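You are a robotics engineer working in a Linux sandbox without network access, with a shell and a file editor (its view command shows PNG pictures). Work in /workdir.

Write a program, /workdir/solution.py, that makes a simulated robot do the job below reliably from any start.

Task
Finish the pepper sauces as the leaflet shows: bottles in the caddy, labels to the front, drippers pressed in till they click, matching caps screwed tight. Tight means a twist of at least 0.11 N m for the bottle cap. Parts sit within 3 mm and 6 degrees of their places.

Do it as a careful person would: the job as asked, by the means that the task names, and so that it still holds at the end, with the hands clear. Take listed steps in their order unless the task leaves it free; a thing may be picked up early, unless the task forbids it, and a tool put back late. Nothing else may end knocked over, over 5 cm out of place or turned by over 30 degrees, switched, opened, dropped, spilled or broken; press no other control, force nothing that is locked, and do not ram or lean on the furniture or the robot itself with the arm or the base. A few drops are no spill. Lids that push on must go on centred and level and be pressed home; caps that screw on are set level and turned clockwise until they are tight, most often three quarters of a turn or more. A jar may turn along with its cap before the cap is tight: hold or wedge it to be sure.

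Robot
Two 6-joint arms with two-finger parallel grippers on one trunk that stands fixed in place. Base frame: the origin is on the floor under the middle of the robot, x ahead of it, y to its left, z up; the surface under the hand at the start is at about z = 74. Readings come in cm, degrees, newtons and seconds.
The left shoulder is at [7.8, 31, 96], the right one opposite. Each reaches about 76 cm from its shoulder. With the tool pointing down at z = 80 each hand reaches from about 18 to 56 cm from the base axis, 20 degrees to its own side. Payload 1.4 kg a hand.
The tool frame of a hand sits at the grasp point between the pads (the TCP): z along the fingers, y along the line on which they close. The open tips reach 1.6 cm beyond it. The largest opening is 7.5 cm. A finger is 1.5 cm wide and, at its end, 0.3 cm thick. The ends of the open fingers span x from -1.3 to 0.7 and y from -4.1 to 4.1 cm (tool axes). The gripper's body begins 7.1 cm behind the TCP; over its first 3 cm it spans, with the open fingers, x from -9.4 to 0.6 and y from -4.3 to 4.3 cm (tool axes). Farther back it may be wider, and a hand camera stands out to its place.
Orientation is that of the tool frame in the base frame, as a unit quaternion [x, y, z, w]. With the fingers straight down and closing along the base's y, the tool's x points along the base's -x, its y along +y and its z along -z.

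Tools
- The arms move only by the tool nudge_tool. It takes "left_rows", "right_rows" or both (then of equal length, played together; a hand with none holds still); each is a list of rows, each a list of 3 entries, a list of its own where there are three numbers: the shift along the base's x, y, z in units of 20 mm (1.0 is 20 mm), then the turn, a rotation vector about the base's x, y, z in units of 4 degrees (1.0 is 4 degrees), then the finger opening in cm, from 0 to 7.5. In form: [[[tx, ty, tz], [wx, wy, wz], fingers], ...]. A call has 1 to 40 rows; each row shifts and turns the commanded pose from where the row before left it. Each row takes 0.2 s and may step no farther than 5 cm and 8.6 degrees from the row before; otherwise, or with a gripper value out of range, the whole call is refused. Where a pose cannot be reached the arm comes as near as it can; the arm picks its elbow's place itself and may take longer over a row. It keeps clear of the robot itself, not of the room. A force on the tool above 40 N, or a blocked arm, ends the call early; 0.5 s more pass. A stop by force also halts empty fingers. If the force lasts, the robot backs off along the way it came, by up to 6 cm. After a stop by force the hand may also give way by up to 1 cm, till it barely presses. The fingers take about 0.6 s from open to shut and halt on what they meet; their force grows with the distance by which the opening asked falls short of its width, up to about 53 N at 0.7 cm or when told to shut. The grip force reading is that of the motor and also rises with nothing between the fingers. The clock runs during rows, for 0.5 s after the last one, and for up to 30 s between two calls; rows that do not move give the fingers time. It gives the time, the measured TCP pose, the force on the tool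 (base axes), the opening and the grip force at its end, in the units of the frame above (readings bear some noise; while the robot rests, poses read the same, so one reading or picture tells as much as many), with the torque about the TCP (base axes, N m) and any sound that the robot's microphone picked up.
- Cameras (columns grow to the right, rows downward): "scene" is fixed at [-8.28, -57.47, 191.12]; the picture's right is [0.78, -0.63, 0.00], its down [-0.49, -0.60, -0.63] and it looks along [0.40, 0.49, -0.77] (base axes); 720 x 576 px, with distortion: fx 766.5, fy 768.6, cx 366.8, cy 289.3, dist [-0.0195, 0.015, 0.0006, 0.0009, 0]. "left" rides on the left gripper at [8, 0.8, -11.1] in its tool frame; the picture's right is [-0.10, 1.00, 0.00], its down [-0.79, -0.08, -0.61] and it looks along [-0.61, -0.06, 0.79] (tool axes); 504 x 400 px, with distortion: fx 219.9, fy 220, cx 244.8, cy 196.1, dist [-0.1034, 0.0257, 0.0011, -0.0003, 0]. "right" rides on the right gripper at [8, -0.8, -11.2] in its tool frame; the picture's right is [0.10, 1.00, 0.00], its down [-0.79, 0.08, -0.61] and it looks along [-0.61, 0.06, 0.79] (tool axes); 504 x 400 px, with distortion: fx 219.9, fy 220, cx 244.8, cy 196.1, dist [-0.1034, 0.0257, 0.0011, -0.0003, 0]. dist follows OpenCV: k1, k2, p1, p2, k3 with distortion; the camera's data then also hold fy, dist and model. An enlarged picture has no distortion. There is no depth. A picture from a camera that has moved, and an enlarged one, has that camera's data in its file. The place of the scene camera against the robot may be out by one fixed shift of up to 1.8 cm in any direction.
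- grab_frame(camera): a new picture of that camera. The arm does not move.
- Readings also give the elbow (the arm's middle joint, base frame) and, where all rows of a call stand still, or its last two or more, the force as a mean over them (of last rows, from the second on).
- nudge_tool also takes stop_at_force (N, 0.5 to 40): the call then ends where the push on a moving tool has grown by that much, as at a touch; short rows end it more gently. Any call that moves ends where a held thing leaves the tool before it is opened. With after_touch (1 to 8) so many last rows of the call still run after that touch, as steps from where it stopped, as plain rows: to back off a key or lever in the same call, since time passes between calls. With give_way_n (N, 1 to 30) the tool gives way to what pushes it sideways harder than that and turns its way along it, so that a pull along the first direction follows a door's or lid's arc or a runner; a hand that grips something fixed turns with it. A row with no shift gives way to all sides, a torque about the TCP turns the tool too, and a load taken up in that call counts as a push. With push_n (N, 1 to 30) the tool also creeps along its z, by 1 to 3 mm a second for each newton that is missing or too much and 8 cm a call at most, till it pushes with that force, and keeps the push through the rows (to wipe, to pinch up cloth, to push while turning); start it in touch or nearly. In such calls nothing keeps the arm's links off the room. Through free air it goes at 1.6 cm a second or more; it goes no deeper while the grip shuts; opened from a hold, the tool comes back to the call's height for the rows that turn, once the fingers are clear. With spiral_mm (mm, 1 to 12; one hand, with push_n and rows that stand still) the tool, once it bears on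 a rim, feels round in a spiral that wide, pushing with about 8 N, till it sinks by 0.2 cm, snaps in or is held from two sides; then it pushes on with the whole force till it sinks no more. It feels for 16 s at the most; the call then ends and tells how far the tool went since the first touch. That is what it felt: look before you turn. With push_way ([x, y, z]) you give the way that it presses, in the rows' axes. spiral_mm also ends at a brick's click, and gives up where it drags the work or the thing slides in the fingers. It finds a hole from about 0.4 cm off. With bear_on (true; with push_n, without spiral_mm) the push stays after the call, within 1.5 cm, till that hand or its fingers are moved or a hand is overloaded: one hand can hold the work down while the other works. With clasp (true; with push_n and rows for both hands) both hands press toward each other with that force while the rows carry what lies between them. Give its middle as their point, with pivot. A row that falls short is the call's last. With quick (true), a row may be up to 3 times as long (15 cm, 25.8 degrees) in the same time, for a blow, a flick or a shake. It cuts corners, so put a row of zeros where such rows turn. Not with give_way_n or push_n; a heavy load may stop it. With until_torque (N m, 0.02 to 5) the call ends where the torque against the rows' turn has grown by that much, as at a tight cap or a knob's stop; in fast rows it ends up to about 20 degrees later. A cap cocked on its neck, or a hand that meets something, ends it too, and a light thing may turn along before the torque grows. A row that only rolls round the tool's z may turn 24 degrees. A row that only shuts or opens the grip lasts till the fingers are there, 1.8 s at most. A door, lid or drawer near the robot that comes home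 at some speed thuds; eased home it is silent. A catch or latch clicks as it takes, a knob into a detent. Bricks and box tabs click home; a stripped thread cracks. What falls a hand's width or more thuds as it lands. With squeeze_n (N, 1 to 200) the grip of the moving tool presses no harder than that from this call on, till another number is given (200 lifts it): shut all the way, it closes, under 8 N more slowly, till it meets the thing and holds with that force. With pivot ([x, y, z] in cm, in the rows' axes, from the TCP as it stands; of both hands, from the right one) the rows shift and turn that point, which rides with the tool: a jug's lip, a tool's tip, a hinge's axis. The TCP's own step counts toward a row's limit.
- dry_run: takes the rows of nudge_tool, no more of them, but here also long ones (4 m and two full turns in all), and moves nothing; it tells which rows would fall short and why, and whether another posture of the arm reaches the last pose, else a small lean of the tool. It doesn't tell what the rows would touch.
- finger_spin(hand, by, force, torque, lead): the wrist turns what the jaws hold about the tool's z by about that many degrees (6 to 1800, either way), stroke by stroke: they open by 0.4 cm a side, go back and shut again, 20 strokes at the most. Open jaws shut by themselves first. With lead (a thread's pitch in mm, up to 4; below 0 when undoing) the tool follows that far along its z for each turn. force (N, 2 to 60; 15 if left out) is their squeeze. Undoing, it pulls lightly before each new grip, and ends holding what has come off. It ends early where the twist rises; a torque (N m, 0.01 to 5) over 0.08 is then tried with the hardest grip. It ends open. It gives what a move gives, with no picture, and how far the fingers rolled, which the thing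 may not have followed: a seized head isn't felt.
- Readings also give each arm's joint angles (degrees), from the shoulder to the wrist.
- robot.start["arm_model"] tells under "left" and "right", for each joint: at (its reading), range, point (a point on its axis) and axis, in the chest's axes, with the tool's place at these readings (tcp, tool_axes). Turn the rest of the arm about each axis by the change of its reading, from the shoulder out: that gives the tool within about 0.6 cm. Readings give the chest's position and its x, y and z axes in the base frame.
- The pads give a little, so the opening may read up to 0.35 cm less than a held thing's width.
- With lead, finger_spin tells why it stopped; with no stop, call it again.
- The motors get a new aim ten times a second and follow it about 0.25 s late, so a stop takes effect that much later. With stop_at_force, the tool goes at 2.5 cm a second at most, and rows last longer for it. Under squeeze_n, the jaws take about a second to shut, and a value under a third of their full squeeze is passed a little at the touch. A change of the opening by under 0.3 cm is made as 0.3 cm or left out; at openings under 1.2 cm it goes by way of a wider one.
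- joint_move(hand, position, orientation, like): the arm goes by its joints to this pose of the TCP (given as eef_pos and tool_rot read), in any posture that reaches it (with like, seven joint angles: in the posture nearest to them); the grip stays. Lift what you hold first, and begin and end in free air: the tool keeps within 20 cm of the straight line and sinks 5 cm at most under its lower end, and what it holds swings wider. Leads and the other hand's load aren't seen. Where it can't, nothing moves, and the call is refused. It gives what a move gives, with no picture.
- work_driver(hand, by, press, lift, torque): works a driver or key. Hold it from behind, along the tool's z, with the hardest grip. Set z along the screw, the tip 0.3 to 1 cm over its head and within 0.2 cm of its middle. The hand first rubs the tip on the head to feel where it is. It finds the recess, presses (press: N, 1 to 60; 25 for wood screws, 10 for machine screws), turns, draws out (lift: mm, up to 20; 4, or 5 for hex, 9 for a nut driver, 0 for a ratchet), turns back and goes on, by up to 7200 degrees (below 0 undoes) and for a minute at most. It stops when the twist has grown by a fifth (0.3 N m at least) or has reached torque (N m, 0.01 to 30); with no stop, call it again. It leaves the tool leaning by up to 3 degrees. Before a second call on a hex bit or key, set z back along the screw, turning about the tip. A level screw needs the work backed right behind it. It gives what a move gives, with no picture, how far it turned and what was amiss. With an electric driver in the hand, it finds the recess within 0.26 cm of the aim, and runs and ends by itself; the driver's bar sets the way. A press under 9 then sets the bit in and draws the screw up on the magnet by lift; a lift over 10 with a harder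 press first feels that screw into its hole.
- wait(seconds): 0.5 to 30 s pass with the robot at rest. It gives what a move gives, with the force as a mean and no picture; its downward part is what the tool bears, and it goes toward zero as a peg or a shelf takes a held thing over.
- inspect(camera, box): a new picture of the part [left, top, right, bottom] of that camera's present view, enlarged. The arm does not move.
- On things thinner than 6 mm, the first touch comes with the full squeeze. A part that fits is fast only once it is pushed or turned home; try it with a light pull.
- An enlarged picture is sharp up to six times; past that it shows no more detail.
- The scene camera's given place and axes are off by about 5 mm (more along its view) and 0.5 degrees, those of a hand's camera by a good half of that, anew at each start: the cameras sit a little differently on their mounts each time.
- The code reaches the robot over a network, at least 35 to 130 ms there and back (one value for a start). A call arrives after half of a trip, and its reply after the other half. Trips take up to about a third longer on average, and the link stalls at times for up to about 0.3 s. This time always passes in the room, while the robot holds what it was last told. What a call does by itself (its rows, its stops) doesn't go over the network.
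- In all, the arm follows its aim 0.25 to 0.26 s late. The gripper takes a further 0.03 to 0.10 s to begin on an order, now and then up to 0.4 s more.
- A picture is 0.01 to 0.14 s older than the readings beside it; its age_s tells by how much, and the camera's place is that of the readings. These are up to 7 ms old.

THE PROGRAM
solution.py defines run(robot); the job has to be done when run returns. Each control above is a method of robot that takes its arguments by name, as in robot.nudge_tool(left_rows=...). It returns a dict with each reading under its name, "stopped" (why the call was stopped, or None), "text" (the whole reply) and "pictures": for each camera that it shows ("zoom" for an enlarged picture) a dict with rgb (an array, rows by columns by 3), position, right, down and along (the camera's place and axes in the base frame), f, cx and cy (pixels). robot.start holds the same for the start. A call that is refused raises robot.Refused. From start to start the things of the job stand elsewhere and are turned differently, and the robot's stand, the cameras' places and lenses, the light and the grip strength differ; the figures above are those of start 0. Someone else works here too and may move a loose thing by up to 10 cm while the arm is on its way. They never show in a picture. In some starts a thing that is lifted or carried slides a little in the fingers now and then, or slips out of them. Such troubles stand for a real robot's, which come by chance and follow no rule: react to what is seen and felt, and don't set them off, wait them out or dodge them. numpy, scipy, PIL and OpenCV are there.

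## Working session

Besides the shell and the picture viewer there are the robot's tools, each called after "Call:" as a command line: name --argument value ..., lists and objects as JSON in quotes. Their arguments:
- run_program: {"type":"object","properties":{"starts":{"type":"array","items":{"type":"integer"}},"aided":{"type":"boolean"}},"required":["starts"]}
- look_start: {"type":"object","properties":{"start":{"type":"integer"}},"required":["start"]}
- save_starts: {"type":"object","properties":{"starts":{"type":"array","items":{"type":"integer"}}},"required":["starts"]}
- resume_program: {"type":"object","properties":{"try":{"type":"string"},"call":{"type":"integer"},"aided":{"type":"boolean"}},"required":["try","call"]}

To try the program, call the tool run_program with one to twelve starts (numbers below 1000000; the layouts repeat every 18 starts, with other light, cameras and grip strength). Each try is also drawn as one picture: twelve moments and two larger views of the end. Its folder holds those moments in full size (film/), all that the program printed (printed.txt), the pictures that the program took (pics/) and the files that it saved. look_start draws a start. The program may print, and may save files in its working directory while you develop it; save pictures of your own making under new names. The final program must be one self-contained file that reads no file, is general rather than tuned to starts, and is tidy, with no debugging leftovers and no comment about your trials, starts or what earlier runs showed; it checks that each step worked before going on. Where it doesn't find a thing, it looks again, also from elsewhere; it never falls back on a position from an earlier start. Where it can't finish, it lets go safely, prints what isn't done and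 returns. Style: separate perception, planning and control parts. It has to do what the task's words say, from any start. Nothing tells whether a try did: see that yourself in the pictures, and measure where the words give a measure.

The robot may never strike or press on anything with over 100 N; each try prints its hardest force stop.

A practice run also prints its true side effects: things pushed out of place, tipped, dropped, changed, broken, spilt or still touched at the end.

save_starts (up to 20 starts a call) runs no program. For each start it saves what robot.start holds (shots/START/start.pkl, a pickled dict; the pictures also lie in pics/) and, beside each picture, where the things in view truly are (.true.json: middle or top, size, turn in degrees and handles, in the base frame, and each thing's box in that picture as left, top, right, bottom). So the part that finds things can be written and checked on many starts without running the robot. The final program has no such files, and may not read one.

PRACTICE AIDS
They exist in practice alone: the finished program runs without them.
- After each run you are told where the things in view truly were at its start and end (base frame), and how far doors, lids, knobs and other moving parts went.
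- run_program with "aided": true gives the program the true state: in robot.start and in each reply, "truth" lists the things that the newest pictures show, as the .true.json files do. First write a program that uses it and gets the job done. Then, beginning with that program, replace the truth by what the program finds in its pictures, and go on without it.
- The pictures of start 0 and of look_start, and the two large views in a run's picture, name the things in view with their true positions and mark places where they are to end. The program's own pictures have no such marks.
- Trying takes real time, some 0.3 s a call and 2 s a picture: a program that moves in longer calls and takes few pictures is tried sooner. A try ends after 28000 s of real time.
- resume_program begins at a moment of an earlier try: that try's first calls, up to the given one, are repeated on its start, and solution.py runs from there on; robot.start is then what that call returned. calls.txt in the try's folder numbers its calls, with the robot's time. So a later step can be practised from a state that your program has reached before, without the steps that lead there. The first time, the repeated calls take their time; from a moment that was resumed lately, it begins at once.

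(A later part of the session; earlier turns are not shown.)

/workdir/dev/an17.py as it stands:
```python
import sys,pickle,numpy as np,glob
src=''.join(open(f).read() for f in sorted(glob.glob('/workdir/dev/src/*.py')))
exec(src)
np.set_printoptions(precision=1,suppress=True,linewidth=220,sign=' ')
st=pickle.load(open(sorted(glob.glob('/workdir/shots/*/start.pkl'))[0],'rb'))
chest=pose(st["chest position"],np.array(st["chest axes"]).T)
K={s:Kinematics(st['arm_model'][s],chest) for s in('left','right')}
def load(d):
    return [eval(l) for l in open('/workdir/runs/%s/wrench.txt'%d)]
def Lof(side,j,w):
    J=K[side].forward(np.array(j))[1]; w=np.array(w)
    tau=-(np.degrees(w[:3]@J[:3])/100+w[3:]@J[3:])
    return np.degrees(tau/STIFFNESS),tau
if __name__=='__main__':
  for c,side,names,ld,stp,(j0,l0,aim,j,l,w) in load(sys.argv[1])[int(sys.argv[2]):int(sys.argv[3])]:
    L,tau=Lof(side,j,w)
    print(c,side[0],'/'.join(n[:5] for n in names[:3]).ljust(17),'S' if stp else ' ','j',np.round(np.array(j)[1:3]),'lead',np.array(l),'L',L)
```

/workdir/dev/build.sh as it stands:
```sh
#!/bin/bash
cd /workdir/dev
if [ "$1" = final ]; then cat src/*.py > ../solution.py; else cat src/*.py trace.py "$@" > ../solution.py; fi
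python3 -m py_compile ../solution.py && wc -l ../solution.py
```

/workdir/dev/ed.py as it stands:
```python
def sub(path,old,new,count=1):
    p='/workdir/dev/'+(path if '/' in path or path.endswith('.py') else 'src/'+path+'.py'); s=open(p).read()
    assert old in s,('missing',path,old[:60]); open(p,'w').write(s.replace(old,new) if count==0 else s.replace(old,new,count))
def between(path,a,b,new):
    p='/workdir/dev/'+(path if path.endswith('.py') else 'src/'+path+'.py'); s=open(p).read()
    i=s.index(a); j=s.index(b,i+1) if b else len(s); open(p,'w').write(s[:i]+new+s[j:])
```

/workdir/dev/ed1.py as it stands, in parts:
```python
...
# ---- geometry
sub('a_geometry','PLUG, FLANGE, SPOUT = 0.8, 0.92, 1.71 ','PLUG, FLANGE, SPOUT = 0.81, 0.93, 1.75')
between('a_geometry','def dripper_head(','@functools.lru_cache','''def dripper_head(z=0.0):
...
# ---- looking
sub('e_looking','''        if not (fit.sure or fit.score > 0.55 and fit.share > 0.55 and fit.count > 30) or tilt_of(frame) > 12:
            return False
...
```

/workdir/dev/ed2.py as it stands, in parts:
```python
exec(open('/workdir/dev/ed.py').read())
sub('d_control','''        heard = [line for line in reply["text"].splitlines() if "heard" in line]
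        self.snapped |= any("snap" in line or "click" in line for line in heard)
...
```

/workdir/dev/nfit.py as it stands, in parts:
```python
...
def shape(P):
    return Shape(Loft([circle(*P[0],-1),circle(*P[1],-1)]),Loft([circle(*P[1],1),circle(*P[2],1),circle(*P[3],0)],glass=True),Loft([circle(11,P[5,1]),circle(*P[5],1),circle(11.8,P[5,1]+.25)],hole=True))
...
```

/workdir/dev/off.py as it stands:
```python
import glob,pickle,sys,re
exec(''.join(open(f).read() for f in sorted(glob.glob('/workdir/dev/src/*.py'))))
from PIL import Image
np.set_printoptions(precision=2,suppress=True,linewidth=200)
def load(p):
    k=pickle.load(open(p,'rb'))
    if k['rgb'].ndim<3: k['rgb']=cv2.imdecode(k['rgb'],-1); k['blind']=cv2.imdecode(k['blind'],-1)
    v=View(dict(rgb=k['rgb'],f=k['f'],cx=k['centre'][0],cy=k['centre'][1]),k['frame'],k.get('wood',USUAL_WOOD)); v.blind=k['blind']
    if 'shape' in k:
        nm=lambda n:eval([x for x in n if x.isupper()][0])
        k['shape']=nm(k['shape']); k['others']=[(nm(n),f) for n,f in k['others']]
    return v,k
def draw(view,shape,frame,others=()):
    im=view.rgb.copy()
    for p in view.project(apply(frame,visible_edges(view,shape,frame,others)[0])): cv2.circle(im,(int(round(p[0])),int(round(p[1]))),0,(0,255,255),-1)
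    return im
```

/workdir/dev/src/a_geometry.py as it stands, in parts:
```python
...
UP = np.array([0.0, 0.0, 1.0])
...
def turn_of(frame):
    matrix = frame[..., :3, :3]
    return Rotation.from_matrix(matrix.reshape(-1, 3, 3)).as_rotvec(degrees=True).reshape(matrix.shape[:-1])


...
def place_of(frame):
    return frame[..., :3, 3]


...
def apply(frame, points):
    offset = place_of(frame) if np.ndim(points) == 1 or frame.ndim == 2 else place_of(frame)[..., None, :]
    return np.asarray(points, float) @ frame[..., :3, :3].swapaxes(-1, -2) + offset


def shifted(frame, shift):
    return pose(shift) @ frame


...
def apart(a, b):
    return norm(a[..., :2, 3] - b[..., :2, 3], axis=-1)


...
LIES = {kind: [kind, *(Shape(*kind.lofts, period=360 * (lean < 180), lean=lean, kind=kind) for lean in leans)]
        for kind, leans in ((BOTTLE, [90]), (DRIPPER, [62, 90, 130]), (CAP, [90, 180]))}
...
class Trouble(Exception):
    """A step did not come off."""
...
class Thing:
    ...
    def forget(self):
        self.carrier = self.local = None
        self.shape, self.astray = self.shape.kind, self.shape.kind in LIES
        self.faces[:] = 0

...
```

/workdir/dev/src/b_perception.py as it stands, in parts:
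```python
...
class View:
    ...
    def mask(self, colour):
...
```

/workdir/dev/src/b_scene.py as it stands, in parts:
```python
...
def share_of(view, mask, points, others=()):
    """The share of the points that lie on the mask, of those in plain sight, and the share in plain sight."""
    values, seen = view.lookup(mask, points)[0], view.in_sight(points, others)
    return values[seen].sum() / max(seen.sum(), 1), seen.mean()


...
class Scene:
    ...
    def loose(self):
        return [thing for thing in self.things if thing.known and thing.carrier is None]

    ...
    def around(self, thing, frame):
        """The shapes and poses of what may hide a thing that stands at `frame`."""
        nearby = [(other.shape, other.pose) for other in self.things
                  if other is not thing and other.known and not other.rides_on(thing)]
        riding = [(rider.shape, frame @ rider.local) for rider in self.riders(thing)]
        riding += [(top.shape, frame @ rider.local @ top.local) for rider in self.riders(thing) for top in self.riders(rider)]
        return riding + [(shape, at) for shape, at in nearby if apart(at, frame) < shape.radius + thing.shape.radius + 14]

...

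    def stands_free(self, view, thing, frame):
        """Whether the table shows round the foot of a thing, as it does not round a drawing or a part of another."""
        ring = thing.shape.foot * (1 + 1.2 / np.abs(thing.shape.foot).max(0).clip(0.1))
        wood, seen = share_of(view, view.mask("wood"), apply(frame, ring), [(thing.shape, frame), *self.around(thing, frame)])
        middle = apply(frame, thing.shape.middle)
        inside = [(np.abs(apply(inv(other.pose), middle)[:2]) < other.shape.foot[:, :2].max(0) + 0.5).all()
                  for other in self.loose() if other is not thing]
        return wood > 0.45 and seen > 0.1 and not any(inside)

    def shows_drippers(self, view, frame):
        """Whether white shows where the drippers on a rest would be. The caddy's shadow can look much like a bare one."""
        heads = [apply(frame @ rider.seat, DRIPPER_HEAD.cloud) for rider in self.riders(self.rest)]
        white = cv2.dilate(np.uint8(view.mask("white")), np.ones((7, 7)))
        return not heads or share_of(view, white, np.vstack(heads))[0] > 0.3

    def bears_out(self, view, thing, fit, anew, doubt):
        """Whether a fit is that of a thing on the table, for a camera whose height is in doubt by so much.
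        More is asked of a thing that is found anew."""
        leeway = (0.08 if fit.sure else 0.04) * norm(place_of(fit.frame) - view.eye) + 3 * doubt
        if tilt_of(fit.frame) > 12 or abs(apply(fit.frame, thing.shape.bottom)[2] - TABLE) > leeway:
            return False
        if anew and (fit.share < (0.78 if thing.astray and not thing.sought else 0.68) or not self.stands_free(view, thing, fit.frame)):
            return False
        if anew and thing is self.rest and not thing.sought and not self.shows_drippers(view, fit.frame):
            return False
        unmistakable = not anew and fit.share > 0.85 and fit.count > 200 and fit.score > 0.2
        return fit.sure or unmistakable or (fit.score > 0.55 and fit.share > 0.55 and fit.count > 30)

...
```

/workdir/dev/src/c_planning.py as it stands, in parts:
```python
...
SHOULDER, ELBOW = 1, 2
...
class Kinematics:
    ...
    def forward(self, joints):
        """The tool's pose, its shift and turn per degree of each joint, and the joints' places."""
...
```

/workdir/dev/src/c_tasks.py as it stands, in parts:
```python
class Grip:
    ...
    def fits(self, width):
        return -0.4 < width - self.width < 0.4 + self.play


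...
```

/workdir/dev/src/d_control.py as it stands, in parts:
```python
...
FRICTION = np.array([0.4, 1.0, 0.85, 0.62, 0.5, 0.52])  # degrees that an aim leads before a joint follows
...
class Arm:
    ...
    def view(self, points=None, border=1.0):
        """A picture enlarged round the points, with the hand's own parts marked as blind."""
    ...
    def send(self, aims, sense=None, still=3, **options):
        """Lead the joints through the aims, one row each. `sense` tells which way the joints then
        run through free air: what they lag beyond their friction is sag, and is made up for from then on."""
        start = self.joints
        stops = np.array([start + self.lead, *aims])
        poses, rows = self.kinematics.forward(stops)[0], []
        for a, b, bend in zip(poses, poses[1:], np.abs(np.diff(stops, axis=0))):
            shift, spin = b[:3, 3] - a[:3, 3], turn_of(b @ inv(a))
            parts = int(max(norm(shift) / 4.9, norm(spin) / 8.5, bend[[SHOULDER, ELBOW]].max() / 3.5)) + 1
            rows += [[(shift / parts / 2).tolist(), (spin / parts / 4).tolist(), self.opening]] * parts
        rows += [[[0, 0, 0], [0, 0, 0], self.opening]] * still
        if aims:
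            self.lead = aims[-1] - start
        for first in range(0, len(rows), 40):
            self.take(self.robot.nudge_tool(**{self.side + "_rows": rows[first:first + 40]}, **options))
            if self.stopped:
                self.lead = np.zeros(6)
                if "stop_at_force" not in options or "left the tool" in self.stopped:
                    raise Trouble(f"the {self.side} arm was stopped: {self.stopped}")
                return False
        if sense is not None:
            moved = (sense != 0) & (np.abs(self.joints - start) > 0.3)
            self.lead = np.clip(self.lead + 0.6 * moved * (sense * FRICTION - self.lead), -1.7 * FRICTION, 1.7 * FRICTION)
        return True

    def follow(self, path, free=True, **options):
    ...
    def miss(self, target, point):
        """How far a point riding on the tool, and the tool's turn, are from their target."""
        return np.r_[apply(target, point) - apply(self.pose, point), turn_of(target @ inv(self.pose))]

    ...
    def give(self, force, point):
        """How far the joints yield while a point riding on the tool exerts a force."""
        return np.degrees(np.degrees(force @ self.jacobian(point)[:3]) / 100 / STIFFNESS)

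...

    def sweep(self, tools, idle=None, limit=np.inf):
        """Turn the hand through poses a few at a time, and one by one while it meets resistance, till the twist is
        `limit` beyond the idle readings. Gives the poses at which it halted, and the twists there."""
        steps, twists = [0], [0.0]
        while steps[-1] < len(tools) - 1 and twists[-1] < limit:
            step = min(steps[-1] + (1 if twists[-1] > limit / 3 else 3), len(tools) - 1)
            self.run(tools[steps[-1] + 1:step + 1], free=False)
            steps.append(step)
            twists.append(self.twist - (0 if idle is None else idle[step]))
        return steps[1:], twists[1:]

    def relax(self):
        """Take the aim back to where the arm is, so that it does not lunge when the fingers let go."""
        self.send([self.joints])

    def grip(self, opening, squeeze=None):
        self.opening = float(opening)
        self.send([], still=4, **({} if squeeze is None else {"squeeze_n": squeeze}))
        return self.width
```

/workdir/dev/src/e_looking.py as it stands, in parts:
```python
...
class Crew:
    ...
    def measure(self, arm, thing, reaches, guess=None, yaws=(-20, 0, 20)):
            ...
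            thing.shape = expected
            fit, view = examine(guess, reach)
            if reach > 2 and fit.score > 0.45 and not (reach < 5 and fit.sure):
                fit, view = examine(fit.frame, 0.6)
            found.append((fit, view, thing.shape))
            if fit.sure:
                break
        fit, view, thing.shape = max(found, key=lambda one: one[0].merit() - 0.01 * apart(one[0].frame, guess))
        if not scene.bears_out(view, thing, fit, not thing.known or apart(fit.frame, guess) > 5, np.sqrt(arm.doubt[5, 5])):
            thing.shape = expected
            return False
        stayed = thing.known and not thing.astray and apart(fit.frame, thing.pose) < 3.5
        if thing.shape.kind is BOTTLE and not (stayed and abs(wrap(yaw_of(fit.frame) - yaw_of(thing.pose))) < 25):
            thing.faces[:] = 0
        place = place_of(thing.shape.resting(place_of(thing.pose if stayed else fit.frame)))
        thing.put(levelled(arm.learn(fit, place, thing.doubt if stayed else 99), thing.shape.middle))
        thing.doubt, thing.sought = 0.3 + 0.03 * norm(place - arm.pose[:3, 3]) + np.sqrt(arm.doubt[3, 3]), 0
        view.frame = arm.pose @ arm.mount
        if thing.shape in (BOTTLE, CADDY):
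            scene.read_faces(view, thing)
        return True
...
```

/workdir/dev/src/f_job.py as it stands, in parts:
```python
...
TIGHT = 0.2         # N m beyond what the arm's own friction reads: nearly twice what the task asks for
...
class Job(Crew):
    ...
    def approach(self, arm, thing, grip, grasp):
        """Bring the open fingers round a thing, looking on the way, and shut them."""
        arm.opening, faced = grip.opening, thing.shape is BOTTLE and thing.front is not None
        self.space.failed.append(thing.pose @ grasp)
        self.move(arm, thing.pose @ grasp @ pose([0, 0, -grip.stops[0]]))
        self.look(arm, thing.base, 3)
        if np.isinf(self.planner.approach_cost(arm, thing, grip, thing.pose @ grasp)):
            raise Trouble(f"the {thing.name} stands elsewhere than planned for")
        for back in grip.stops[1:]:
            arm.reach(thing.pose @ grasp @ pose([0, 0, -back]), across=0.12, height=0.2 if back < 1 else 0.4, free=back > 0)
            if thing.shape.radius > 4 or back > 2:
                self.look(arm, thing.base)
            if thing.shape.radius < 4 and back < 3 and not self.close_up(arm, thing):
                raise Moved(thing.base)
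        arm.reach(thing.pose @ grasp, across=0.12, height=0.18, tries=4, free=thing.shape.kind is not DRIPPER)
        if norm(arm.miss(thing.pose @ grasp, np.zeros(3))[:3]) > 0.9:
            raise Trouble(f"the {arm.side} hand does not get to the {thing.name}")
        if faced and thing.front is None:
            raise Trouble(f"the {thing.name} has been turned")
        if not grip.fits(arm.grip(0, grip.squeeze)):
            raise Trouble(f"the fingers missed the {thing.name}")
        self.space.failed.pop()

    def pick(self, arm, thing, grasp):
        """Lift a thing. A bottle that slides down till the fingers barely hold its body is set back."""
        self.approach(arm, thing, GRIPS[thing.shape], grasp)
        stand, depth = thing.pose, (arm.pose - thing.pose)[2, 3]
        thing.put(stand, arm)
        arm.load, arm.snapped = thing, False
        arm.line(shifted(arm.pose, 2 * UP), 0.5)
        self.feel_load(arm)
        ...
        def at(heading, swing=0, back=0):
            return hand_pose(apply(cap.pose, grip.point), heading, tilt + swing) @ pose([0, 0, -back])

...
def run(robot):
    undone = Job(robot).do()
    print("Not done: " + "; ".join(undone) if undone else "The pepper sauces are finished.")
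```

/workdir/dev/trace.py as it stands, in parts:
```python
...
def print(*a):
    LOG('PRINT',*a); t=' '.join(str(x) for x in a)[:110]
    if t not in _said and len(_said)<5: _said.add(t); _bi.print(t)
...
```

```bash
cd /workdir/dev; cat > an18.py <<'EOF'
exec(open('an17.py').read().split("if __name__")[0])
np.set_printoptions(precision=2)
k=K['left']
for a,b in (([39,56,41,73,81,-49],[40,53,48,69,82,-49]),([39,50,53,73,80,-58],[40,48,59,70,80,-58]),([39,50,53,73,80,-58],[39,53,46,78,79,-58])):
    A,J,P=k.forward(np.array(a,float)); B=k.forward(np.array(b,float))[0]
    print(place_of(A),place_of(B-A),turn_of(B@inv(A))); print(J[:3]); print(P)
for d in ('049_start183','049_start184'):
  for c,side,names,ld,stp,(j0,l0,aim,j,l,w) in load(d):
    if 'sweep' in names or 'relax' in names:
        A=K[side].forward(np.array(j))[0]; B=K[side].forward(np.array(aim))[0]
        print(c,names[:3],np.round(j),np.array(l),place_of(B-A),np.array(w[:3]))
EOF
python3 an18.py | cut -c1-200 | head -110; sed -n '/^class Kinematics/,/^class /p' src/*.py | head -90
```

```text
[45.54 -1.14 89.25] [-0.86 -0.04 -0.61] [ 0.76 -0.63 -0.83]
[[-0.54 -0.09 -0.29 -0.33  0.18 -0.08]
 [-0.69  0.07  0.24  0.27  0.23 -0.  ]
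 [-0.   -0.84 -0.46 -0.02  0.01 -0.  ]]
[[  6.02  30.01  91.91]
 [  7.56  28.75  96.  ]
 [ 24.57  14.97 110.76]
 [ 44.03  -0.8  113.73]
 [ 48.06  -4.05 107.13]
 [ 45.16  -2.41 103.01]]
[ 42.89   1.15  88.78] [-1.33  0.05 -1.05] [ 0.64  0.77 -1.  ]
[[-0.5  -0.1  -0.33 -0.33  0.19 -0.08]
 [-0.64  0.08  0.27  0.27  0.23  0.01]
 [-0.   -0.78 -0.43  0.01  0.01  0.  ]]
[[  6.02  30.01  91.91]
 [  7.56  28.75  96.  ]
 [ 23.28  16.02 112.97]
 [ 42.88   0.14 113.3 ]
 [ 46.34  -2.66 106.2 ]
 [ 43.08  -0.81 102.45]]
[ 42.89   1.15  88.78] [ 0.08 -0.45  0.68] [-0.15  1.41 -0.06]
[[-0.5  -0.1  -0.33 -0.33  0.19 -0.08]
 [-0.64  0.08  0.27  0.27  0.23  0.01]
 [-0.   -0.78 -0.43  0.01  0.01  0.  ]]
[[  6.02  30.01  91.91]
 [  7.56  28.75  96.  ]
 [ 23.28  16.02 112.97]
 [ 42.88   0.14 113.3 ]
 [ 46.34  -2.66 106.2 ]
 [ 43.08  -0.81 102.45]]
53 ['follow', 'run', 'sweep'] [  35.   11.   88.   65.  114.   53.] [-0.26 -1.07  1.   -0.81 -0.96 -0.49] [-0.18  0.01  0.13] [ 1.2 -2.5  1.1]
54 ['follow', 'run', 'sweep'] [  34.    8.   92.   59.  111.   40.] [-0.39 -0.81  0.86 -0.86 -1.07 -0.75] [-0.07  0.02  0.06] [ 2.2 -2.3  1.4]
55 ['follow', 'run', 'sweep'] [  33.    6.   95.   54.  105.   27.] [-0.25 -0.74  0.54 -0.56 -0.68 -0.37] [-0.05  0.01  0.18] [ 2.2 -1.6 -0.2]
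56 ['follow', 'run', 'sweep'] [ 31.   5.  97.  52.  99.  15.] [-0.21 -0.92  0.9  -0.85 -0.69 -0.49] [-0.08  0.02  0.13] [ 1.5 -1.6  1.3]
57 ['follow', 'run', 'sweep'] [ 30.   4.  98.  50.  93.   3.] [ 0.01 -0.71  0.62 -0.62 -0.44 -0.42] [-0.09 -0.07  0.15] [ 2.4 -2.2  1.6]
58 ['follow', 'run', 'sweep'] [28.  4. 98. 50. 87. -9.] [-0.12  1.16 -1.08  0.78 -0.47 -0.6 ] [ 0.16 -0.11 -0.18] [-2.2  1.8 -2.4]
59 ['follow', 'run', 'sweep'] [ 27.   5.  97.  52.  81. -21.] [-0.3   1.09 -1.03  0.75 -0.74 -0.61] [ 0.17 -0.07 -0.15] [-3.4  0.8 -1.1]
60 ['follow', 'run', 'sweep'] [ 26.   7.  95.  55.  75. -33.] [-0.18  1.03 -0.95  0.72 -0.6  -0.61] [ 0.14 -0.09 -0.16] [-3.4  0.1 -1.6]
61 ['follow', 'run', 'sweep'] [ 25.   9.  92.  60.  70. -46.] [-0.02  1.25 -1.28  0.93 -0.27 -0.61] [ 0.19 -0.13 -0.15] [-3.5  0.6 -1.5]
62 ['follow', 'run', 'sweep'] [ 24.  12.  88.  66.  66. -59.] [-0.18  1.23 -1.22  0.73 -0.49 -0.59] [ 0.26 -0.12 -0.15] [-3.5  1.3 -1.7]
63 ['follow', 'run', 'sweep'] [ 23.  15.  83.  73.  64. -73.] [-0.05  1.1  -1.08  0.52 -0.36 -0.45] [ 0.25 -0.18 -0.14] [-2.7  0.2 -2.6]
64 ['relax', 'run', 'run'] [ 23.  15.  83.  73.  64. -73.] [ 0.03  0.01 -0.04  0.01  0.    0.03] [-0.   -0.02  0.01] [-0.9 -1.5 -1.3]
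67 ['follow', 'run', 'sweep'] [  35.   11.   89.   65.  115.   53.] [-0.61 -1.07  0.87 -1.03 -1.28 -0.64] [-0.01  0.06  0.19] [ 2.7 -3.1  1.2]
68 ['follow', 'run', 'sweep'] [  34.    8.   93.   59.  111.   40.] [-0.63 -0.84  0.54 -0.67 -1.28 -0.63] [ 0.01  0.07  0.22] [ 1.8 -2.4  1.6]
69 ['follow', 'run', 'sweep'] [  33.    6.   95.   54.  105.   27.] [-0.38 -0.85  0.62 -0.48 -0.9  -0.44] [-0.1   0.07  0.19] [ 1.6 -2.   2.4]
70 ['follow', 'run', 'sweep'] [ 32.   5.  97.  52.  99.  15.] [-0.36 -0.81  0.6  -0.72 -0.8  -0.39] [ 0.01  0.03  0.21] [ 2.1 -3.   1.2]
71 ['follow', 'run', 'sweep'] [ 30.   4.  99.  50.  93.   3.] [-0.37 -0.59  0.24 -0.24 -0.88 -0.2 ] [-0.04  0.01  0.24] [ 0.4 -1.5  0.5]
72 ['follow', 'run', 'sweep'] [29.  4. 98. 50. 87. -9.] [-0.22  1.09 -1.43  1.24 -0.84 -0.49] [ 0.09 -0.13  0.  ] [-2.6  1.9 -2. ]
73 ['follow', 'run', 'sweep'] [ 27.   5.  97.  52.  81. -21.] [-0.06  1.22 -1.5   1.28 -0.65 -0.41] [ 0.08 -0.18 -0.03] [-2.8 -0.2 -1.6]
74 ['follow', 'run', 'sweep'] [ 26.   6.  96.  54.  75. -34.] [-0.02  1.39 -1.91  1.74 -0.59 -0.34] [ 0.06 -0.18  0.04] [-2.4  0.6 -0.8]
75 ['follow', 'run', 'sweep'] [ 25.   9.  93.  59.  70. -46.] [-0.14  1.38 -1.85  1.67 -0.68 -0.45] [ 0.09 -0.14  0.03] [-2.3  1.2 -2.2]
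76 ['follow', 'run', 'sweep'] [ 24.  12.  88.  66.  66. -59.] [-0.12  1.05 -1.32  1.11 -0.54 -0.38] [ 0.1  -0.11 -0.01] [-3.3  0.2 -1.1]
77 ['follow', 'run', 'sweep'] [ 23.  15.  83.  73.  64. -73.] [-0.02  0.98 -0.95  0.68 -0.35 -0.13] [ 0.1  -0.14 -0.14] [-2.8  0.4 -1.5]
78 ['relax', 'run', 'run'] [ 23.  15.  83.  73.  64. -73.] [-0.    0.17 -0.16  0.18 -0.04 -0.12] [ 0.   -0.01 -0.03] [ 0.1 -1.1 -0.3]
91 ['relax', 'let_go', 'slide'] [  42.   45.   90.   38.  109.   62.] [ 0.08  0.04 -0.04 -0.01  0.   -0.15] [-0.03 -0.05 -0.01] [-1.6  1.9  0.1]
127 ['relax', 'insert', 'set_bottle'] [  41.   51.   62.   62.  105.   62.] [-0.01  0.01  0.05  0.1  -0.02  0.01] [-0.05  0.05 -0.03] [-0.3 -0.4 -1.9]
131 ['relax', 'let_go', 'set_bottle'] [  41.   49.   71.   54.  105.   62.] [-0.14  0.04 -0.07  0.1  -0.1   0.1 ] [ 0.05  0.07 -0.  ] [ 0.6 -0.8 -2.3]
171 ['relax', 'insert', 'set_dripper'] [39. 48. 57. 66. 89. -3.] [ 0.1   0.    0.16 -0.06 -0.03 -0.04] [-0.09  0.04 -0.07] [-1.2  0.1  0.6]
180 ['relax', 'let_go', 'set_dripper'] [39. 49. 56. 67. 89. -3.] [ 0.14  0.2   0.31  0.04  0.2   0.01] [-0.17 -0.07 -0.28] [-2. -1.  0.]
58 ['follow', 'run', 'sweep'] [  35.   13.   87.   66.  114.   55.] [-0.33 -1.01  0.49 -0.46 -1.01 -0.48] [-0.12 -0.    0.33] [ 1.6 -2.1  0.8]
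59 ['follow', 'run', 'sweep'] [  34.   11.   90.   61.  110.   42.] [-0.29 -1.25  0.97 -0.82 -0.98 -0.17] [-0.15 -0.01  0.27] [ 2.6 -2.   1.4]
60 ['follow', 'run', 'sweep'] [  32.    8.   94.   56.  105.   29.] [-0.27 -1.02  0.47 -0.52 -0.78 -0.4 ] [-0.06  0.    0.38] [ 0.8 -1.5  0.8]
61 ['follow', 'run', 'sweep'] [ 31.   7.  96.  53.  99.  17.] [-0.07 -0.77  0.16 -0.44 -0.66 -0.44] [-0.   -0.13  0.41] [ 2.5 -1.4  1.4]
62 ['follow', 'run', 'sweep'] [ 30.   6.  96.  52.  93.   5.] [-0.19 -0.86  0.37 -0.3  -0.66 -0.4 ] [-0.09  0.    0.34] [ 2.  -0.9  1.8]
63 ['follow', 'run', 'sweep'] [28.  7. 96. 52. 87. -6.] [-0.32  1.16 -1.29  1.02 -0.82 -0.56] [ 0.15 -0.07 -0.1 ] [-1.6  0.4 -1.6]
64 ['follow', 'run', 'sweep'] [ 27.   7.  95.  53.  81. -18.] [-0.2   1.25 -1.56  1.37 -0.89 -0.62] [ 0.09 -0.14 -0.04] [-2.6  2.3 -2.8]
65 ['follow', 'run', 'sweep'] [ 26.   9.  93.  57.  75. -31.] [-0.07  1.06 -1.34  1.02 -0.42 -0.35] [ 0.14 -0.12 -0.01] [-3.2  0.6 -1.2]
66 ['follow', 'run', 'sweep'] [ 24.  11.  90.  62.  70. -44.] [ 0.02  1.15 -1.26  0.91 -0.14 -0.05] [ 0.15 -0.12 -0.11] [-2.8  0.8 -2.7]
67 ['follow', 'run', 'sweep'] [ 24.  15.  85.  68.  66. -57.] [-0.03  0.91 -0.89  0.64 -0.43 -0.28] [ 0.09 -0.14 -0.12] [-2.6  0.2 -1.3]
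68 ['follow', 'run', 'sweep'] [ 23.  18.  80.  75.  64. -71.] [ 0.14  0.91 -0.86  0.47 -0.42  0.01] [ 0.07 -0.26 -0.13] [-3.6  1.1 -1.4]
69 ['relax', 'run', 'run'] [ 23.  18.  80.  75.  64. -71.] [ 0.08  0.01  0.01 -0.06  0.01  0.09] [-0.01 -0.05 -0.01] [ 0.7 -0.1  0.1]
71 ['follow', 'run', 'sweep'] [  35.   13.   87.   66.  114.   56.] [-0.29 -0.93  0.51 -0.74 -1.02 -0.6 ] [-0.04 -0.08  0.29] [ 1.4 -1.3  0.2]
72 ['follow', 'run', 'sweep'] [  34.   11.   91.   61.  110.   42.] [-0.3  -1.11  0.75 -0.91 -0.97 -0.58] [-0.04 -0.04  0.31] [ 1.2 -1.1  1.1]
73 ['follow', 'run', 'sweep'] [  33.    8.   94.   56.  105.   30.] [-0.36 -0.97  0.39 -0.4  -0.91 -0.57] [-0.06  0.04  0.38] [ 1.9 -2.2  0.9]
74 ['follow', 'run', 'sweep'] [ 31.   7.  96.  53.  99.  17.] [-0.24 -0.9   0.24 -0.36 -0.6  -0.51] [-0.    0.02  0.44] [ 2.7 -1.8  2. ]
75 ['follow', 'run', 'sweep'] [ 30.   6.  96.  52.  93.   5.] [-0.23 -0.65 -0.04 -0.39 -0.75 -0.6 ] [ 0.1  -0.09  0.46] [ 1.7 -1.3  0.6]
76 ['follow', 'run', 'sweep'] [28.  7. 96. 52. 86. -6.] [-0.01  0.97 -0.91  0.88 -0.41 -0.6 ] [ 0.02 -0.09 -0.18] [-2.4  0.5 -1.3]
77 ['follow', 'run', 'sweep'] [ 27.   8.  95.  53.  81. -18.] [-0.24  1.01 -1.21  1.2  -0.7  -0.81] [ 0.07 -0.02 -0.07] [-2.7  1.2 -1.1]
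78 ['follow', 'run', 'sweep'] [ 25.   9.  93.  57.  75. -31.] [-0.03  1.06 -1.31  1.27 -0.53 -0.52] [ 0.02 -0.12 -0.04] [-1.5  0.5 -1.2]
79 ['follow', 'run', 'sweep'] [ 25.  12.  89.  62.  70. -43.] [-0.07  0.96 -1.06  1.07 -0.4  -0.88] [ 0.05 -0.05 -0.1 ] [-2.8  0.9 -2.2]
80 ['follow', 'run', 'sweep'] [ 24.  15.  85.  68.  66. -57.] [-0.02  0.99 -0.83  0.79 -0.39 -0.59] [ 0.04 -0.1  -0.21] [-3.4  1.9 -2.4]
81 ['follow', 'run', 'sweep'] [ 23.  18.  81.  75.  64. -70.] [ 0.13  1.06 -1.09  0.85 -0.25 -0.59] [ 0.08 -0.19 -0.14] [-4.1  0.3 -0.9]
82 ['relax', 'run', 'run'] [ 23.  18.  80.  75.  63. -70.] [ 0.07 -0.07  0.11 -0.13  0.13  0.18] [-0.01 -0.01 -0.01] [-0.7  0.3  0.4]
124 ['relax', 'insert', 'set_bottle'] [  57.   39.   84.   52.  102.   49.] [-0.01 -0.01  0.09 -0.02 -0.1  -0.11] [-0.04  0.03 -0.03] [-1.1  1.5 -2.2]
128 ['relax', 'let_go', 'set_bottle'] [  56.   37.   93.   42.  100.   48.] [-0.04 -0.05  0.13 -0.18 -0.08 -0.04] [ 0.01 -0.   -0.02] [-0.9 -0.2 -0.7]
175 ['relax', 'insert', 'set_dripper'] [ 45.  33.  84.  70.  87.   9.] [ 0.16 -0.02  0.1  -0.13  0.14  0.03] [-0.04  0.04 -0.04] [-1.3 -1.6  0.9]
183 ['relax', 'let_go', 'set_dripper'] [ 45.  33.  84.  70.  87.  10.] [ 0.02  0.12  0.09 -0.46  0.    0.03] [ 0.08  0.1  -0.15] [-0.2 -0.2  1.9]
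class Kinematics:
    """One arm's joints, built from the robot's own model."""

    def __init__(self, model, chest):
        self.rest = np.array(model["at"])[JOINTS]
        self.low, self.high = np.array(model["range"], float)[JOINTS].T
        self.low[ELBOW] += 10
        self.points = apply(chest, np.array(model["point"])[JOINTS])
        axes = np.array(model["axis"])[JOINTS] @ chest[:3, :3].T
        self.axes = axes / norm(axes, axis=1, keepdims=True)
        self.tool = chest @ pose(model["tcp"], Rotation.from_matrix(np.array(model["tool_axes"]).T).as_matrix())
        self.shoulder = self.points[0]

    def forward(self, joints):
        """The tool's pose, its shift and turn per degree of each joint, and the joints' places."""
        spins = turn(self.axes * (joints - self.rest)[..., None])
        links = pose(self.points - (spins @ self.points[..., None])[..., 0], spins)
        for k in range(1, 6):
            links[..., k, :, :] = links[..., k - 1, :, :] @ links[..., k, :, :]
        axes, points = ((links[..., :3, :3] @ own[..., None])[..., 0] for own in (self.axes, self.points))
        points, tool = points + place_of(links), links[..., -1, :, :] @ self.tool
        shifts = np.radians(np.cross(axes, place_of(tool)[..., None, :] - points))
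        return tool, np.concatenate([shifts, axes], -1).swapaxes(-1, -2), points

    def radial(self, point):
        return bearing(point - self.shoulder)

    def distance(self, point):
        return norm((point - self.shoulder)[..., :2], axis=-1)

    def twist(self, tool):
        """The hand's heading, counted from the way out from the shoulder."""
        return wrap(heading_of(tool) - self.radial(place_of(tool)))

    def inverse(self, target, joints=None, slack=0.002):
        """Joints for poses. They are not numbers where a pose is missed by more than `slack` cm, or ten times as many degrees."""
        if joints is None:
            joints = np.tile(self.rest, (*target.shape[:-2], 1))
            joints[..., 0] += self.axes[0, 2] * (self.radial(place_of(target)) - self.radial(place_of(self.tool)))
            joints[..., 5] += self.axes[5, 2] * (self.twist(target) - self.twist(self.tool))
        scale = np.array([1, 1, 1, 0.1, 0.1, 0.1])
        for _ in range(20):
            tool, jacobian, _ = self.forward(joints)
            error = scale * np.concatenate([place_of(target - tool), turn_of(target @ inv(tool))], -1)
            miss = norm(error, axis=-1, keepdims=True)
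            if miss.max() < 0.002:
                break
            back = jacobian.swapaxes(-1, -2) * scale
            pull = (back @ error[..., None])[..., 0]
            back = back * np.where(pull > 0, joints < self.high, joints > self.low)[..., None]
            step = np.linalg.solve(back @ back.swapaxes(-1, -2) + 2e-5 * np.eye(6), back @ error[..., None])[..., 0]
            joints = np.clip(joints + step * 25 / np.maximum(np.abs(step).max(-1, keepdims=True), 25), self.low, self.high)
        return np.where(miss < slack, joints, np.nan)

    def margin(self, joints):
        """Degrees left to the nearest joint limit, or to an elbow that is too straight for fine moves."""
        return np.nan_to_num(np.minimum(joints - self.low - 8 * np.eye(6)[ELBOW], self.high - joints).min(-1), nan=-90.0)

    def straight(self, start, target, step=2.5):
        """Poses along a straight way with gentle ends. The heading turns the way round that the wrist allows."""
        swing = self.twist(target) - self.twist(start) + wrap(self.radial(place_of(target)) - self.radial(place_of(start)))
        shift, lean = place_of(target - start), turn_of(about_z(-swing) @ target[:3, :3] @ start[:3, :3].T)
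        count = int(1.4 * max(norm(shift) / step, np.hypot(swing, norm(lean)) / 7.0)) + 1
        share = np.arange(1, count + 1) / count
        share -= 0.4 * np.sin(2 * np.pi * share) / (2 * np.pi)
        return pose(place_of(start) + np.outer(share, shift),
                    about_z(swing * share) @ turn(np.outer(share, lean)) @ start[:3, :3])


def box(low, high, frame=np.eye(4)):
    return inv(frame @ pose(np.add(low, high) / 2)), np.subtract(high, low) / 2


class Space:
```

```bash
cd /workdir/dev; sed -n '/^class Thing/,/^class \|^def /p' src/*.py | head -100; sed -n '/^class Fit/,/^def /p' src/*.py | head -30; cat ed.py; grep -E "green|PRINT" ../runs/048_start190/log.txt | cut -c1-170 | head -40
```

```text
class Thing:
    """A part of the job. It rides on its carrier, which is another part or an arm, or lies loose."""

    def __init__(self, name, shape, colour):
        self.name, self.shape, self.colour = name, shape, colour
        self.faces = np.zeros(360 // (shape.period or 360))     # evidence for each side being the front
        self.astray = False         # whether it has got away, and so may lie any way up
        self.carrier = self.local = self.seat = None
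        self.clicked = False        # whether a dripper has been heard to go home
        self.turned = 0.0           # how far a cap has been screwed on
        self.doubt = 0.0            # how far off its place may be
        self.sought = 0             # how many searches for it have come to nothing

    @property
    def known(self):
        return self.local is not None and (not self.seated or self.carrier.known)

    @property
    def seated(self):
        return isinstance(self.carrier, Thing)

    @property
    def base(self):
        """The thing at the bottom of its stack."""
        return self.carrier.base if self.seated else self

    @property
    def pose(self):
        if self.local is None:
            raise Trouble(f"the {self.name} has not been found")
        return self.local if self.carrier is None else self.carrier.pose @ self.local

    def put(self, frame, carrier=None):
        self.carrier, self.local = carrier, frame if carrier is None else inv(carrier.pose) @ frame

    def sit(self, carrier, seat):
        self.carrier, self.local, self.seat = carrier, seat, seat

    def forget(self):
        self.carrier = self.local = None
        self.shape, self.astray = self.shape.kind, self.shape.kind in LIES
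        self.faces[:] = 0

    def rides_on(self, other):
        return self.carrier is other or (self.seated and self.carrier.rides_on(other))

    @property
    def front(self):
        """The turn from its pose to the one that has its label or strip toward -y, or None while in doubt."""
        order = np.argsort(self.faces)
        best, second = self.faces[order[-1]], self.faces[order[-2]]
        if best - second > 0.5 and (best > 0.5 or second < -0.5):
            return spun(order[-1] * self.shape.period)
        return None


# ======================================================================================
# Perception: colour masks, coarse matching and edge fitting of the known shapes
# ======================================================================================

USUAL_WOOD = np.array([0.15, 0.26, 5.12])


def chroma(rgb):
class Fit:
    """A fitted pose, with the share and the number of the edge points that the picture bears out."""

    def __init__(self, frame, share=0.0, count=0, spread=None):
        self.frame, self.share, self.count, self.score = frame, share, count, 0.0
        self.spread = np.full(6, 9.0) if spread is None else spread

    def merit(self):
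        return self.share + self.score / 2

    @property
    def sure(self):
        return self.share > 0.78 and self.score > 0.45 and self.count > 30


def fit_edges(view, shape, guess, slack, others=(), mask=None, axes=np.eye(4)):
def sub(path,old,new,count=1):
    p='/workdir/dev/'+(path if '/' in path or path.endswith('.py') else 'src/'+path+'.py'); s=open(p).read()
    assert old in s,('missing',path,old[:60]); open(p,'w').write(s.replace(old,new) if count==0 else s.replace(old,new,count))
def between(path,a,b,new):
    p='/workdir/dev/'+(path if path.endswith('.py') else 'src/'+path+'.py'); s=open(p).read()
    i=s.index(a); j=s.index(b,i+1) if b else len(s); open(p,'w').write(s[:i]+new+s[j:])
[17 25]   v9 examine l green cap r5.0 sc 0.70 sh 0.67 n 52 at [49.   17.22 74.65] moved [-0.13 -0.64  0.65] yaw 0.0 tilt 0.2 err [-0.6 -4.4 -0.1 -0.   0.   0.8]
[18 26]   v10 examine l green cap r0.6 sc 0.68 sh 0.69 n 64 at [49.2  17.16 74.59] moved [ 0.2  -0.06 -0.06] yaw 0.0 tilt 1.1 err [-0.6 -4.4 -0.1 -0.   0.   0.8]
[26 36]   v15 examine l green bottle r5.0 sc 0.90 sh 0.95 n 158 at [49.99 17.34 73.55] moved [-1.86 -0.15 -0.45] yaw 26.4 tilt 0.9 err [-0.5 -4.3 -0.1 -0.   0.   0.8]
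[27 37]   v16 examine l green bottle r0.6 sc 0.92 sh 0.88 n 230 at [49.65 17.34 73.89] moved [-0.34 -0.    0.33] yaw 24.5 tilt 0.7 err [-0.5 -4.3 -0.1 -0.   0.   0.8]
[32 44]   v19 examine l green bottle r5.0 sc 0.91 sh 0.90 n 138 at [49.47 16.44 73.11] moved [-1.55  0.77 -0.89] yaw 28.0 tilt 1.2 err [-0.5 -4.3 -0.1 -0.   0.   0.8]
[33 44]   v20 examine l green bottle r0.6 sc 0.91 sh 0.86 n 197 at [49.38 16.5  73.25] moved [-0.09  0.06  0.14] yaw 25.7 tilt 1.0 err [-0.5 -4.3 -0.1 -0.   0.   0.8]
[37 48]   v21 examine r green bottle r5.0 sc 0.99 sh 0.92 n 166 at [48.92 18.38 74.01] moved [-2.01 -2.9   0.01] yaw 31.9 tilt 0.7 err [0. 0. 0. 0. 0. 0.]
[38 49]   v22 examine r green bottle r0.6 sc 0.99 sh 0.91 n 250 at [48.7  18.04 74.23] moved [-0.22 -0.33  0.22] yaw 32.7 tilt 0.9 err [0. 0. 0. 0. 0. 0.]
[39 51]   v23 examine r green bottle r5.0 sc 0.47 sh 0.34 n 53 at [ 45.45 -32.67  72.56] moved [ 1.98 -0.83 -1.44] yaw 84.9 tilt 1.2 err [0. 0. 0. 0. 0. 0.]
[40 53]   v24 examine r green bottle r0.6 sc 0.48 sh 0.23 n 65 at [ 45.43 -32.57  72.68] moved [-0.03  0.1   0.12] yaw 87.5 tilt 1.3 err [0. 0. 0. 0. 0. 0.]
[44 59]   v25 examine r green bottle r5.0 sc 0.98 sh 0.90 n 139 at [48.52 17.94 73.47] moved [-1.58 -1.86 -0.53] yaw 29.4 tilt 1.3 err [0. 0. 0. 0. 0. 0.]
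[45 61]   v26 examine r green bottle r0.6 sc 0.98 sh 0.85 n 208 at [48.4  17.85 73.54] moved [-0.12 -0.09  0.07] yaw 29.7 tilt 1.5 err [0. 0. 0. 0. 0. 0.]
[46 64]   v27 examine r green bottle r5.0 sc 0.33 sh 0.29 n 50 at [ 41.36 -29.98  73.55] moved [-1.69 -0.2  -0.45] yaw 66.9 tilt 1.6 err [0. 0. 0. 0. 0. 0.]
[49 69]   v28 examine r green bottle r5.0 sc 0.99 sh 0.86 n 158 at [48.76 17.95 73.83] moved [-2.08 -3.28 -0.17] yaw 32.3 tilt 0.8 err [0. 0. 0. 0. 0. 0.]
[50 72]   v29 examine r green bottle r0.6 sc 0.99 sh 0.83 n 226 at [48.58 17.7  73.95] moved [-0.18 -0.25  0.12] yaw 32.2 tilt 1.0 err [0. 0. 0. 0. 0. 0.]
[51 73]   v30 examine r green bottle r5.0 sc 0.39 sh 0.27 n 41 at [ 44.14 -33.16  73.47] moved [ 0.93 -1.15 -0.53] yaw 74.6 tilt 0.6 err [0. 0. 0. 0. 0. 0.]
[54 77]   v31 examine l green bottle r5.0 sc 0.97 sh 0.93 n 141 at [49.81 16.68 73.17] moved [-0.91  0.3  -0.83] yaw 26.5 tilt 0.9 err [-0.5 -4.3 -0.1 -0.   0.   0.8]
[55 79]   v32 examine l green bottle r0.6 sc 0.97 sh 0.92 n 224 at [49.71 16.74 73.33] moved [-0.1   0.05  0.17] yaw 26.6 tilt 0.7 err [-0.5 -4.3 -0.1 -0.   0.   0.8]
[58 83]   v33 examine l green bottle r5.0 sc 0.95 sh 0.86 n 143 at [49.88 17.58 73.79] moved [-2.06 -0.81 -0.21] yaw 28.2 tilt 1.3 err [-0.5 -4.3 -0.1 -0.   0.   0.8]
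[59 86]   v34 examine l green bottle r0.6 sc 0.96 sh 0.80 n 208 at [50.09 17.49 73.85] moved [ 0.21 -0.09  0.05] yaw 24.7 tilt 0.2 err [-0.5 -4.3 -0.1 -0.   0.   0.8]
[62 91]   v35 examine l green bottle r5.0 sc 0.90 sh 0.95 n 151 at [49.14 16.45 73.14] moved [-1.18  0.75 -0.86] yaw 26.6 tilt 1.1 err [-0.5 -4.3 -0.1 -0.   0.   0.8]
[63 93]   v36 examine l green bottle r0.6 sc 0.90 sh 0.90 n 234 at [49.02 16.51 73.28] moved [-0.12  0.06  0.13] yaw 26.8 tilt 1.0 err [-0.5 -4.3 -0.1 -0.   0.   0.8]
[67 99]   v37 examine r green bottle r5.0 sc 0.99 sh 0.94 n 138 at [48.27 18.36 73.91] moved [-1.5  -2.71 -0.09] yaw 32.4 tilt 1.0 err [0. 0. 0. 0. 0. 0.]
[68 100]   v38 examine r green bottle r0.6 sc 0.99 sh 0.97 n 225 at [48.33 18.36 73.97] moved [0.06 0.   0.06] yaw 33.2 tilt 1.0 err [0. 0. 0. 0. 0. 0.]
[69 102]   v39 examine r green bottle r5.0 sc 0.48 sh 0.30 n 44 at [ 44.   -32.39  74.17] moved [-0.19 -1.36  0.17] yaw 74.0 tilt 4.3 err [0. 0. 0. 0. 0. 0.]
[70 104]   v40 examine r green bottle r0.6 sc 0.50 sh 0.26 n 56 at [ 44.34 -32.42  73.76] moved [ 0.34 -0.03 -0.41] yaw 72.8 tilt 4.0 err [0. 0. 0. 0. 0. 0.]
[73 108]   v41 examine r green bottle r5.0 sc 0.96 sh 0.96 n 166 at [48.36 17.62 72.87] moved [ 1.59  0.81 -1.13] yaw 29.9 tilt 2.5 err [0. 0. 0. 0. 0. 0.]
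[74 110]   v42 examine r green bottle r0.6 sc 0.96 sh 0.83 n 226 at [48.02 17.38 73.24] moved [-0.34 -0.24  0.37] yaw 29.9 tilt 2.0 err [0. 0. 0. 0. 0. 0.]
[77 117]   v43 examine r green bottle r5.0 sc 0.43 sh 0.37 n 57 at [ 43.91 -32.77  72.8 ] moved [-0.07 -0.79 -1.2 ] yaw -3.1 tilt 2.2 err [0. 0. 0. 0. 0. 0.]
[77 117] PRINT Starting over: not found: green bottle
[77 117] STOP not found: green bottle
[77 117] PRINT Not done: stopped for study
```

```bash
cd /workdir/dev; cp -r src src_old16; cat > /tmp/e.py <<'EOF'
exec(open('/workdir/dev/ed.py').read())
sub('a_geometry','''        self.doubt = 0.0            # how far off its place may be
''','''        self.certain = False        # whether a picture has shown it beyond mistake where it is
        self.doubt = 0.0            # how far off its place may be
''')
sub('a_geometry','''    def forget(self):
        self.carrier = self.local = None
        self.shape, self.astray = self.shape.kind, self.shape.kind in LIES
''','''    def forget(self, astray=True):
        self.carrier = self.local = None
        self.shape, self.astray = self.shape.kind, astray and self.shape.kind in LIES
''')
between('b_scene','    def stands_free(self','    def shows_drippers','''    def rivals(self, thing, frame):
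        """The loose things that are believed to be where a thing at `frame` would be."""
        middle = apply(frame, thing.shape.middle)
        return [other for other in self.loose() if other is not thing
                and (np.abs(apply(inv(other.pose), middle)[:2]) < other.shape.foot[:, :2].max(0) + 0.5).all()]

    def stands_free(self, view, thing, fit):
        """Whether the table shows round the foot of a thing, as it does not round a drawing or a part of another.
        Only a sure fit may take the place of another thing, and only of one that is in doubt."""
        frame, ring = fit.frame, thing.shape.foot * (1 + 1.2 / np.abs(thing.shape.foot).max(0).clip(0.1))
        wood, seen = share_of(view, view.mask("wood"), apply(frame, ring), [(thing.shape, frame), *self.around(thing, frame)])
        return wood > 0.45 and seen > 0.1 and all(fit.sure and not other.certain for other in self.rivals(thing, frame))

''')
sub('b_scene','not self.stands_free(view, thing, fit.frame))','not self.stands_free(view, thing, fit))')
sub('e_looking','''        if not scene.bears_out(view, thing, fit, not thing.known or apart(fit.frame, guess) > 5, np.sqrt(arm.doubt[5, 5])):
            thing.shape = expected
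            return False
        stayed = thing.known and not thing.astray and apart(fit.frame, thing.pose) < 3.5
''','''        anew = not thing.known or apart(fit.frame, guess) > 5
        if not scene.bears_out(view, thing, fit, anew, np.sqrt(arm.doubt[5, 5])):
            thing.shape = expected
            return False
        for mistaken in scene.rivals(thing, fit.frame) * anew:
            mistaken.forget(mistaken.astray)
        stayed = thing.known and not thing.astray and apart(fit.frame, thing.pose) < 3.5
        thing.certain = fit.sure or (thing.certain and not anew)
''')
# ---- control ----
sub('d_control','''        if sense is not None:
            moved = (sense != 0) & (np.abs(self.joints - start) > 0.3)
            self.lead = np.clip(self.lead + 0.6 * moved * (sense * FRICTION - self.lead), -1.7 * FRICTION, 1.7 * FRICTION)
        return True
''','''        if sense is None:
            strain = np.abs(self.give(np.diag(self.force), np.zeros(3))).sum(0)
            self.lead = self.lead / max(np.abs(self.lead / (1.5 * FRICTION + strain))[:ELBOW + 1].max(), 1)
        else:
            moved = (sense != 0) & (np.abs(self.joints - start) > 0.3)
            self.lead = np.clip(self.lead + 0.6 * moved * (sense * FRICTION - self.lead), -1.7 * FRICTION, 1.7 * FRICTION)
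        return True
''')
sub('d_control','''        """Lead the joints through the aims, one row each. `sense` tells which way the joints then
        run through free air: what they lag beyond their friction is sag, and is made up for from then on."""
''','''        """Lead the joints through the aims, one row each. `sense` tells which way the joints then run through free air.
        What they lag beyond their friction, or in touch beyond what the force explains, is sag, and is made up for from then on."""
''')
between('d_control','    def sweep(self','    def relax','''    def sweep(self, tools, idle=None, limit=np.inf, below=0.0):
        """Turn the hand through poses a few at a time, and one by one while it meets resistance, till the twist is
        `limit` beyond the idle readings. It aims somewhat below them, and lower still if it rises.
        Gives the poses at which it halted, and the twists there."""
        steps, twists = [0], [0.0]
        while steps[-1] < len(tools) - 1 and twists[-1] < limit:
            step = min(steps[-1] + (1 if twists[-1] > limit / 3 else 3), len(tools) - 1)
            self.run(shifted(tools[steps[-1] + 1:step + 1], -below * UP), free=False)
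            below = min(below + max((self.pose - tools[step])[2, 3] - 0.3, 0), 2)
            steps.append(step)
            twists.append(self.twist - (0 if idle is None else idle[step]))
        return steps[1:], twists[1:]

''')
# ---- job ----
sub('f_job','''        if norm(arm.miss(thing.pose @ grasp, np.zeros(3))[:3]) > 0.9:
            raise Trouble(f"the {arm.side} hand does not get to the {thing.name}")
        if faced and thing.front is None:
            raise Trouble(f"the {thing.name} has been turned")
        if not grip.fits(arm.grip(0, grip.squeeze)):
            raise Trouble(f"the fingers missed the {thing.name}")
        self.space.failed.pop()
''','''        if faced and thing.front is None:
            raise Trouble(f"the {thing.name} has been turned")
        self.take_hold(arm, thing, grip, thing.pose @ grasp)
        self.space.failed.pop()

    @staticmethod
    def take_hold(arm, thing, grip, tool):
        """Shut the fingers on a thing, if the hand has got to its pose for that."""
        if norm(place_of(arm.pose - tool)) > 0.9:
            raise Trouble(f"the {arm.side} hand does not get to the {thing.name}")
        if not grip.fits(arm.grip(0, grip.squeeze)):
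            raise Trouble(f"the fingers missed the {thing.name}")
''')
sub('f_job','''            if not grip.fits(arm.grip(0, grip.squeeze)):
                raise Trouble(f"the fingers missed the {cap.name}")
            steps, twists = arm.sweep(shifted(at(headings), np.linspace(-0.7 * UP, drift - 0.7 * UP, len(headings))), idle, TIGHT)
            cap.turned += first - headings[steps[-1]]
            arm.relax()
            arm.grip(grip.opening)
''','''            self.take_hold(arm, cap, grip, at(first))
            steps, twists = arm.sweep(shifted(at(headings), np.linspace(0 * UP, drift, len(headings))), idle, TIGHT, 0.7)
            cap.turned += first - headings[steps[-1]]
            arm.grip(grip.opening)      # without easing the arm first, which might lift the bottle
''')
EOF
python3 /tmp/e.py; grep -n "SHOULDER, ELBOW\|ELBOW =" src/*.py | head -3; grep -n "def shifted" -A3 src/a_geometry.py; grep -n "\.forget(" src/*.py; sed -n '/def back_off/,/def recover/p' src/f_job.py | head -5; cat pl.sh
```

```text
src/c_planning.py:8:SHOULDER, ELBOW = 1, 2
src/d_control.py:146:            parts = int(max(norm(shift) / 4.9, norm(spin) / 8.5, bend[[SHOULDER, ELBOW]].max() / 3.5)) + 1
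68:def shifted(frame, shift):
69-    return pose(shift) @ frame
70-
71-
src/e_looking.py:72:            mistaken.forget(mistaken.astray)
src/e_looking.py:135:        thing.forget()
src/f_job.py:291:            thing.forget()
src/f_job.py:392:            arm.load.forget()
    def back_off(self, arm):
        """Get a hand, with what it still holds, clear of the things round it."""
        arm.relax()
        if arm.load is not None and not arm.holding:
            arm.load.forget()
#!/bin/bash
cd /workdir/dev; A=("$@"); H=$(( (${#A[@]}+1)/2 ))
(OMP_NUM_THREADS=1 python3 plan.py ${A[@]:0:$H} > /tmp/p0.txt 2>&1 & OMP_NUM_THREADS=1 python3 plan.py ${A[@]:$H} > /tmp/p1.txt 2>&1; wait); cat /tmp/p0.txt /tmp/p1.txt
```

```bash
cd /workdir/dev; ./pl.sh 0 5 | cut -c1-200 | tail; ./build.sh; awk 'length>140' src/*.py | wc -l
```

```text
0 FAIL 1 23s s44.1|Lc t20 w-30 r55|SLIDE>43,1,-83 s3.8|Lrb t25 w50 r33|Lyb t25 w-5 r50|Lgb t25 w9 r56|Rd t18|Rd t0|Rd t12|Rgc t20 w-85 r46|l132t0 ["TypeError('sweep() takes from 2 to 4 positional argu
5 FAIL 1 29s s35.0|Rc t20 w-52 r51|SLIDE>41,-3,-67 s0.3|Lyb t15 w21 r46|Lrb t15 w-79 r46|DOWN|Lrb t25 w-86 r37|Lgb t25 w-54 r52|Rd t0*3|Rgc t10 w-98 r38|l132t0 ["TypeError('sweep() takes from 2 to 4 p
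2518 ../solution.py
0
```

```bash
cd /workdir/dev; grep -n "sweep" plan.py; sed -i 's/def sweep(s,tools,idle=None,limit=np.inf)/def sweep(s,tools,idle=None,limit=np.inf,below=0)/; s/def sweep(self,tools,idle=None,limit=np.inf)/def sweep(self,tools,idle=None,limit=np.inf,below=0)/' plan.py; grep -n "def sweep" plan.py
```

```text
15:def sweep(a,tools,idle=None,limit=np.inf):
24:Arm.follow,Arm.jog,Arm.sweep,Arm.grip=follow,jog,sweep,grip
15:def sweep(a,tools,idle=None,limit=np.inf):
```

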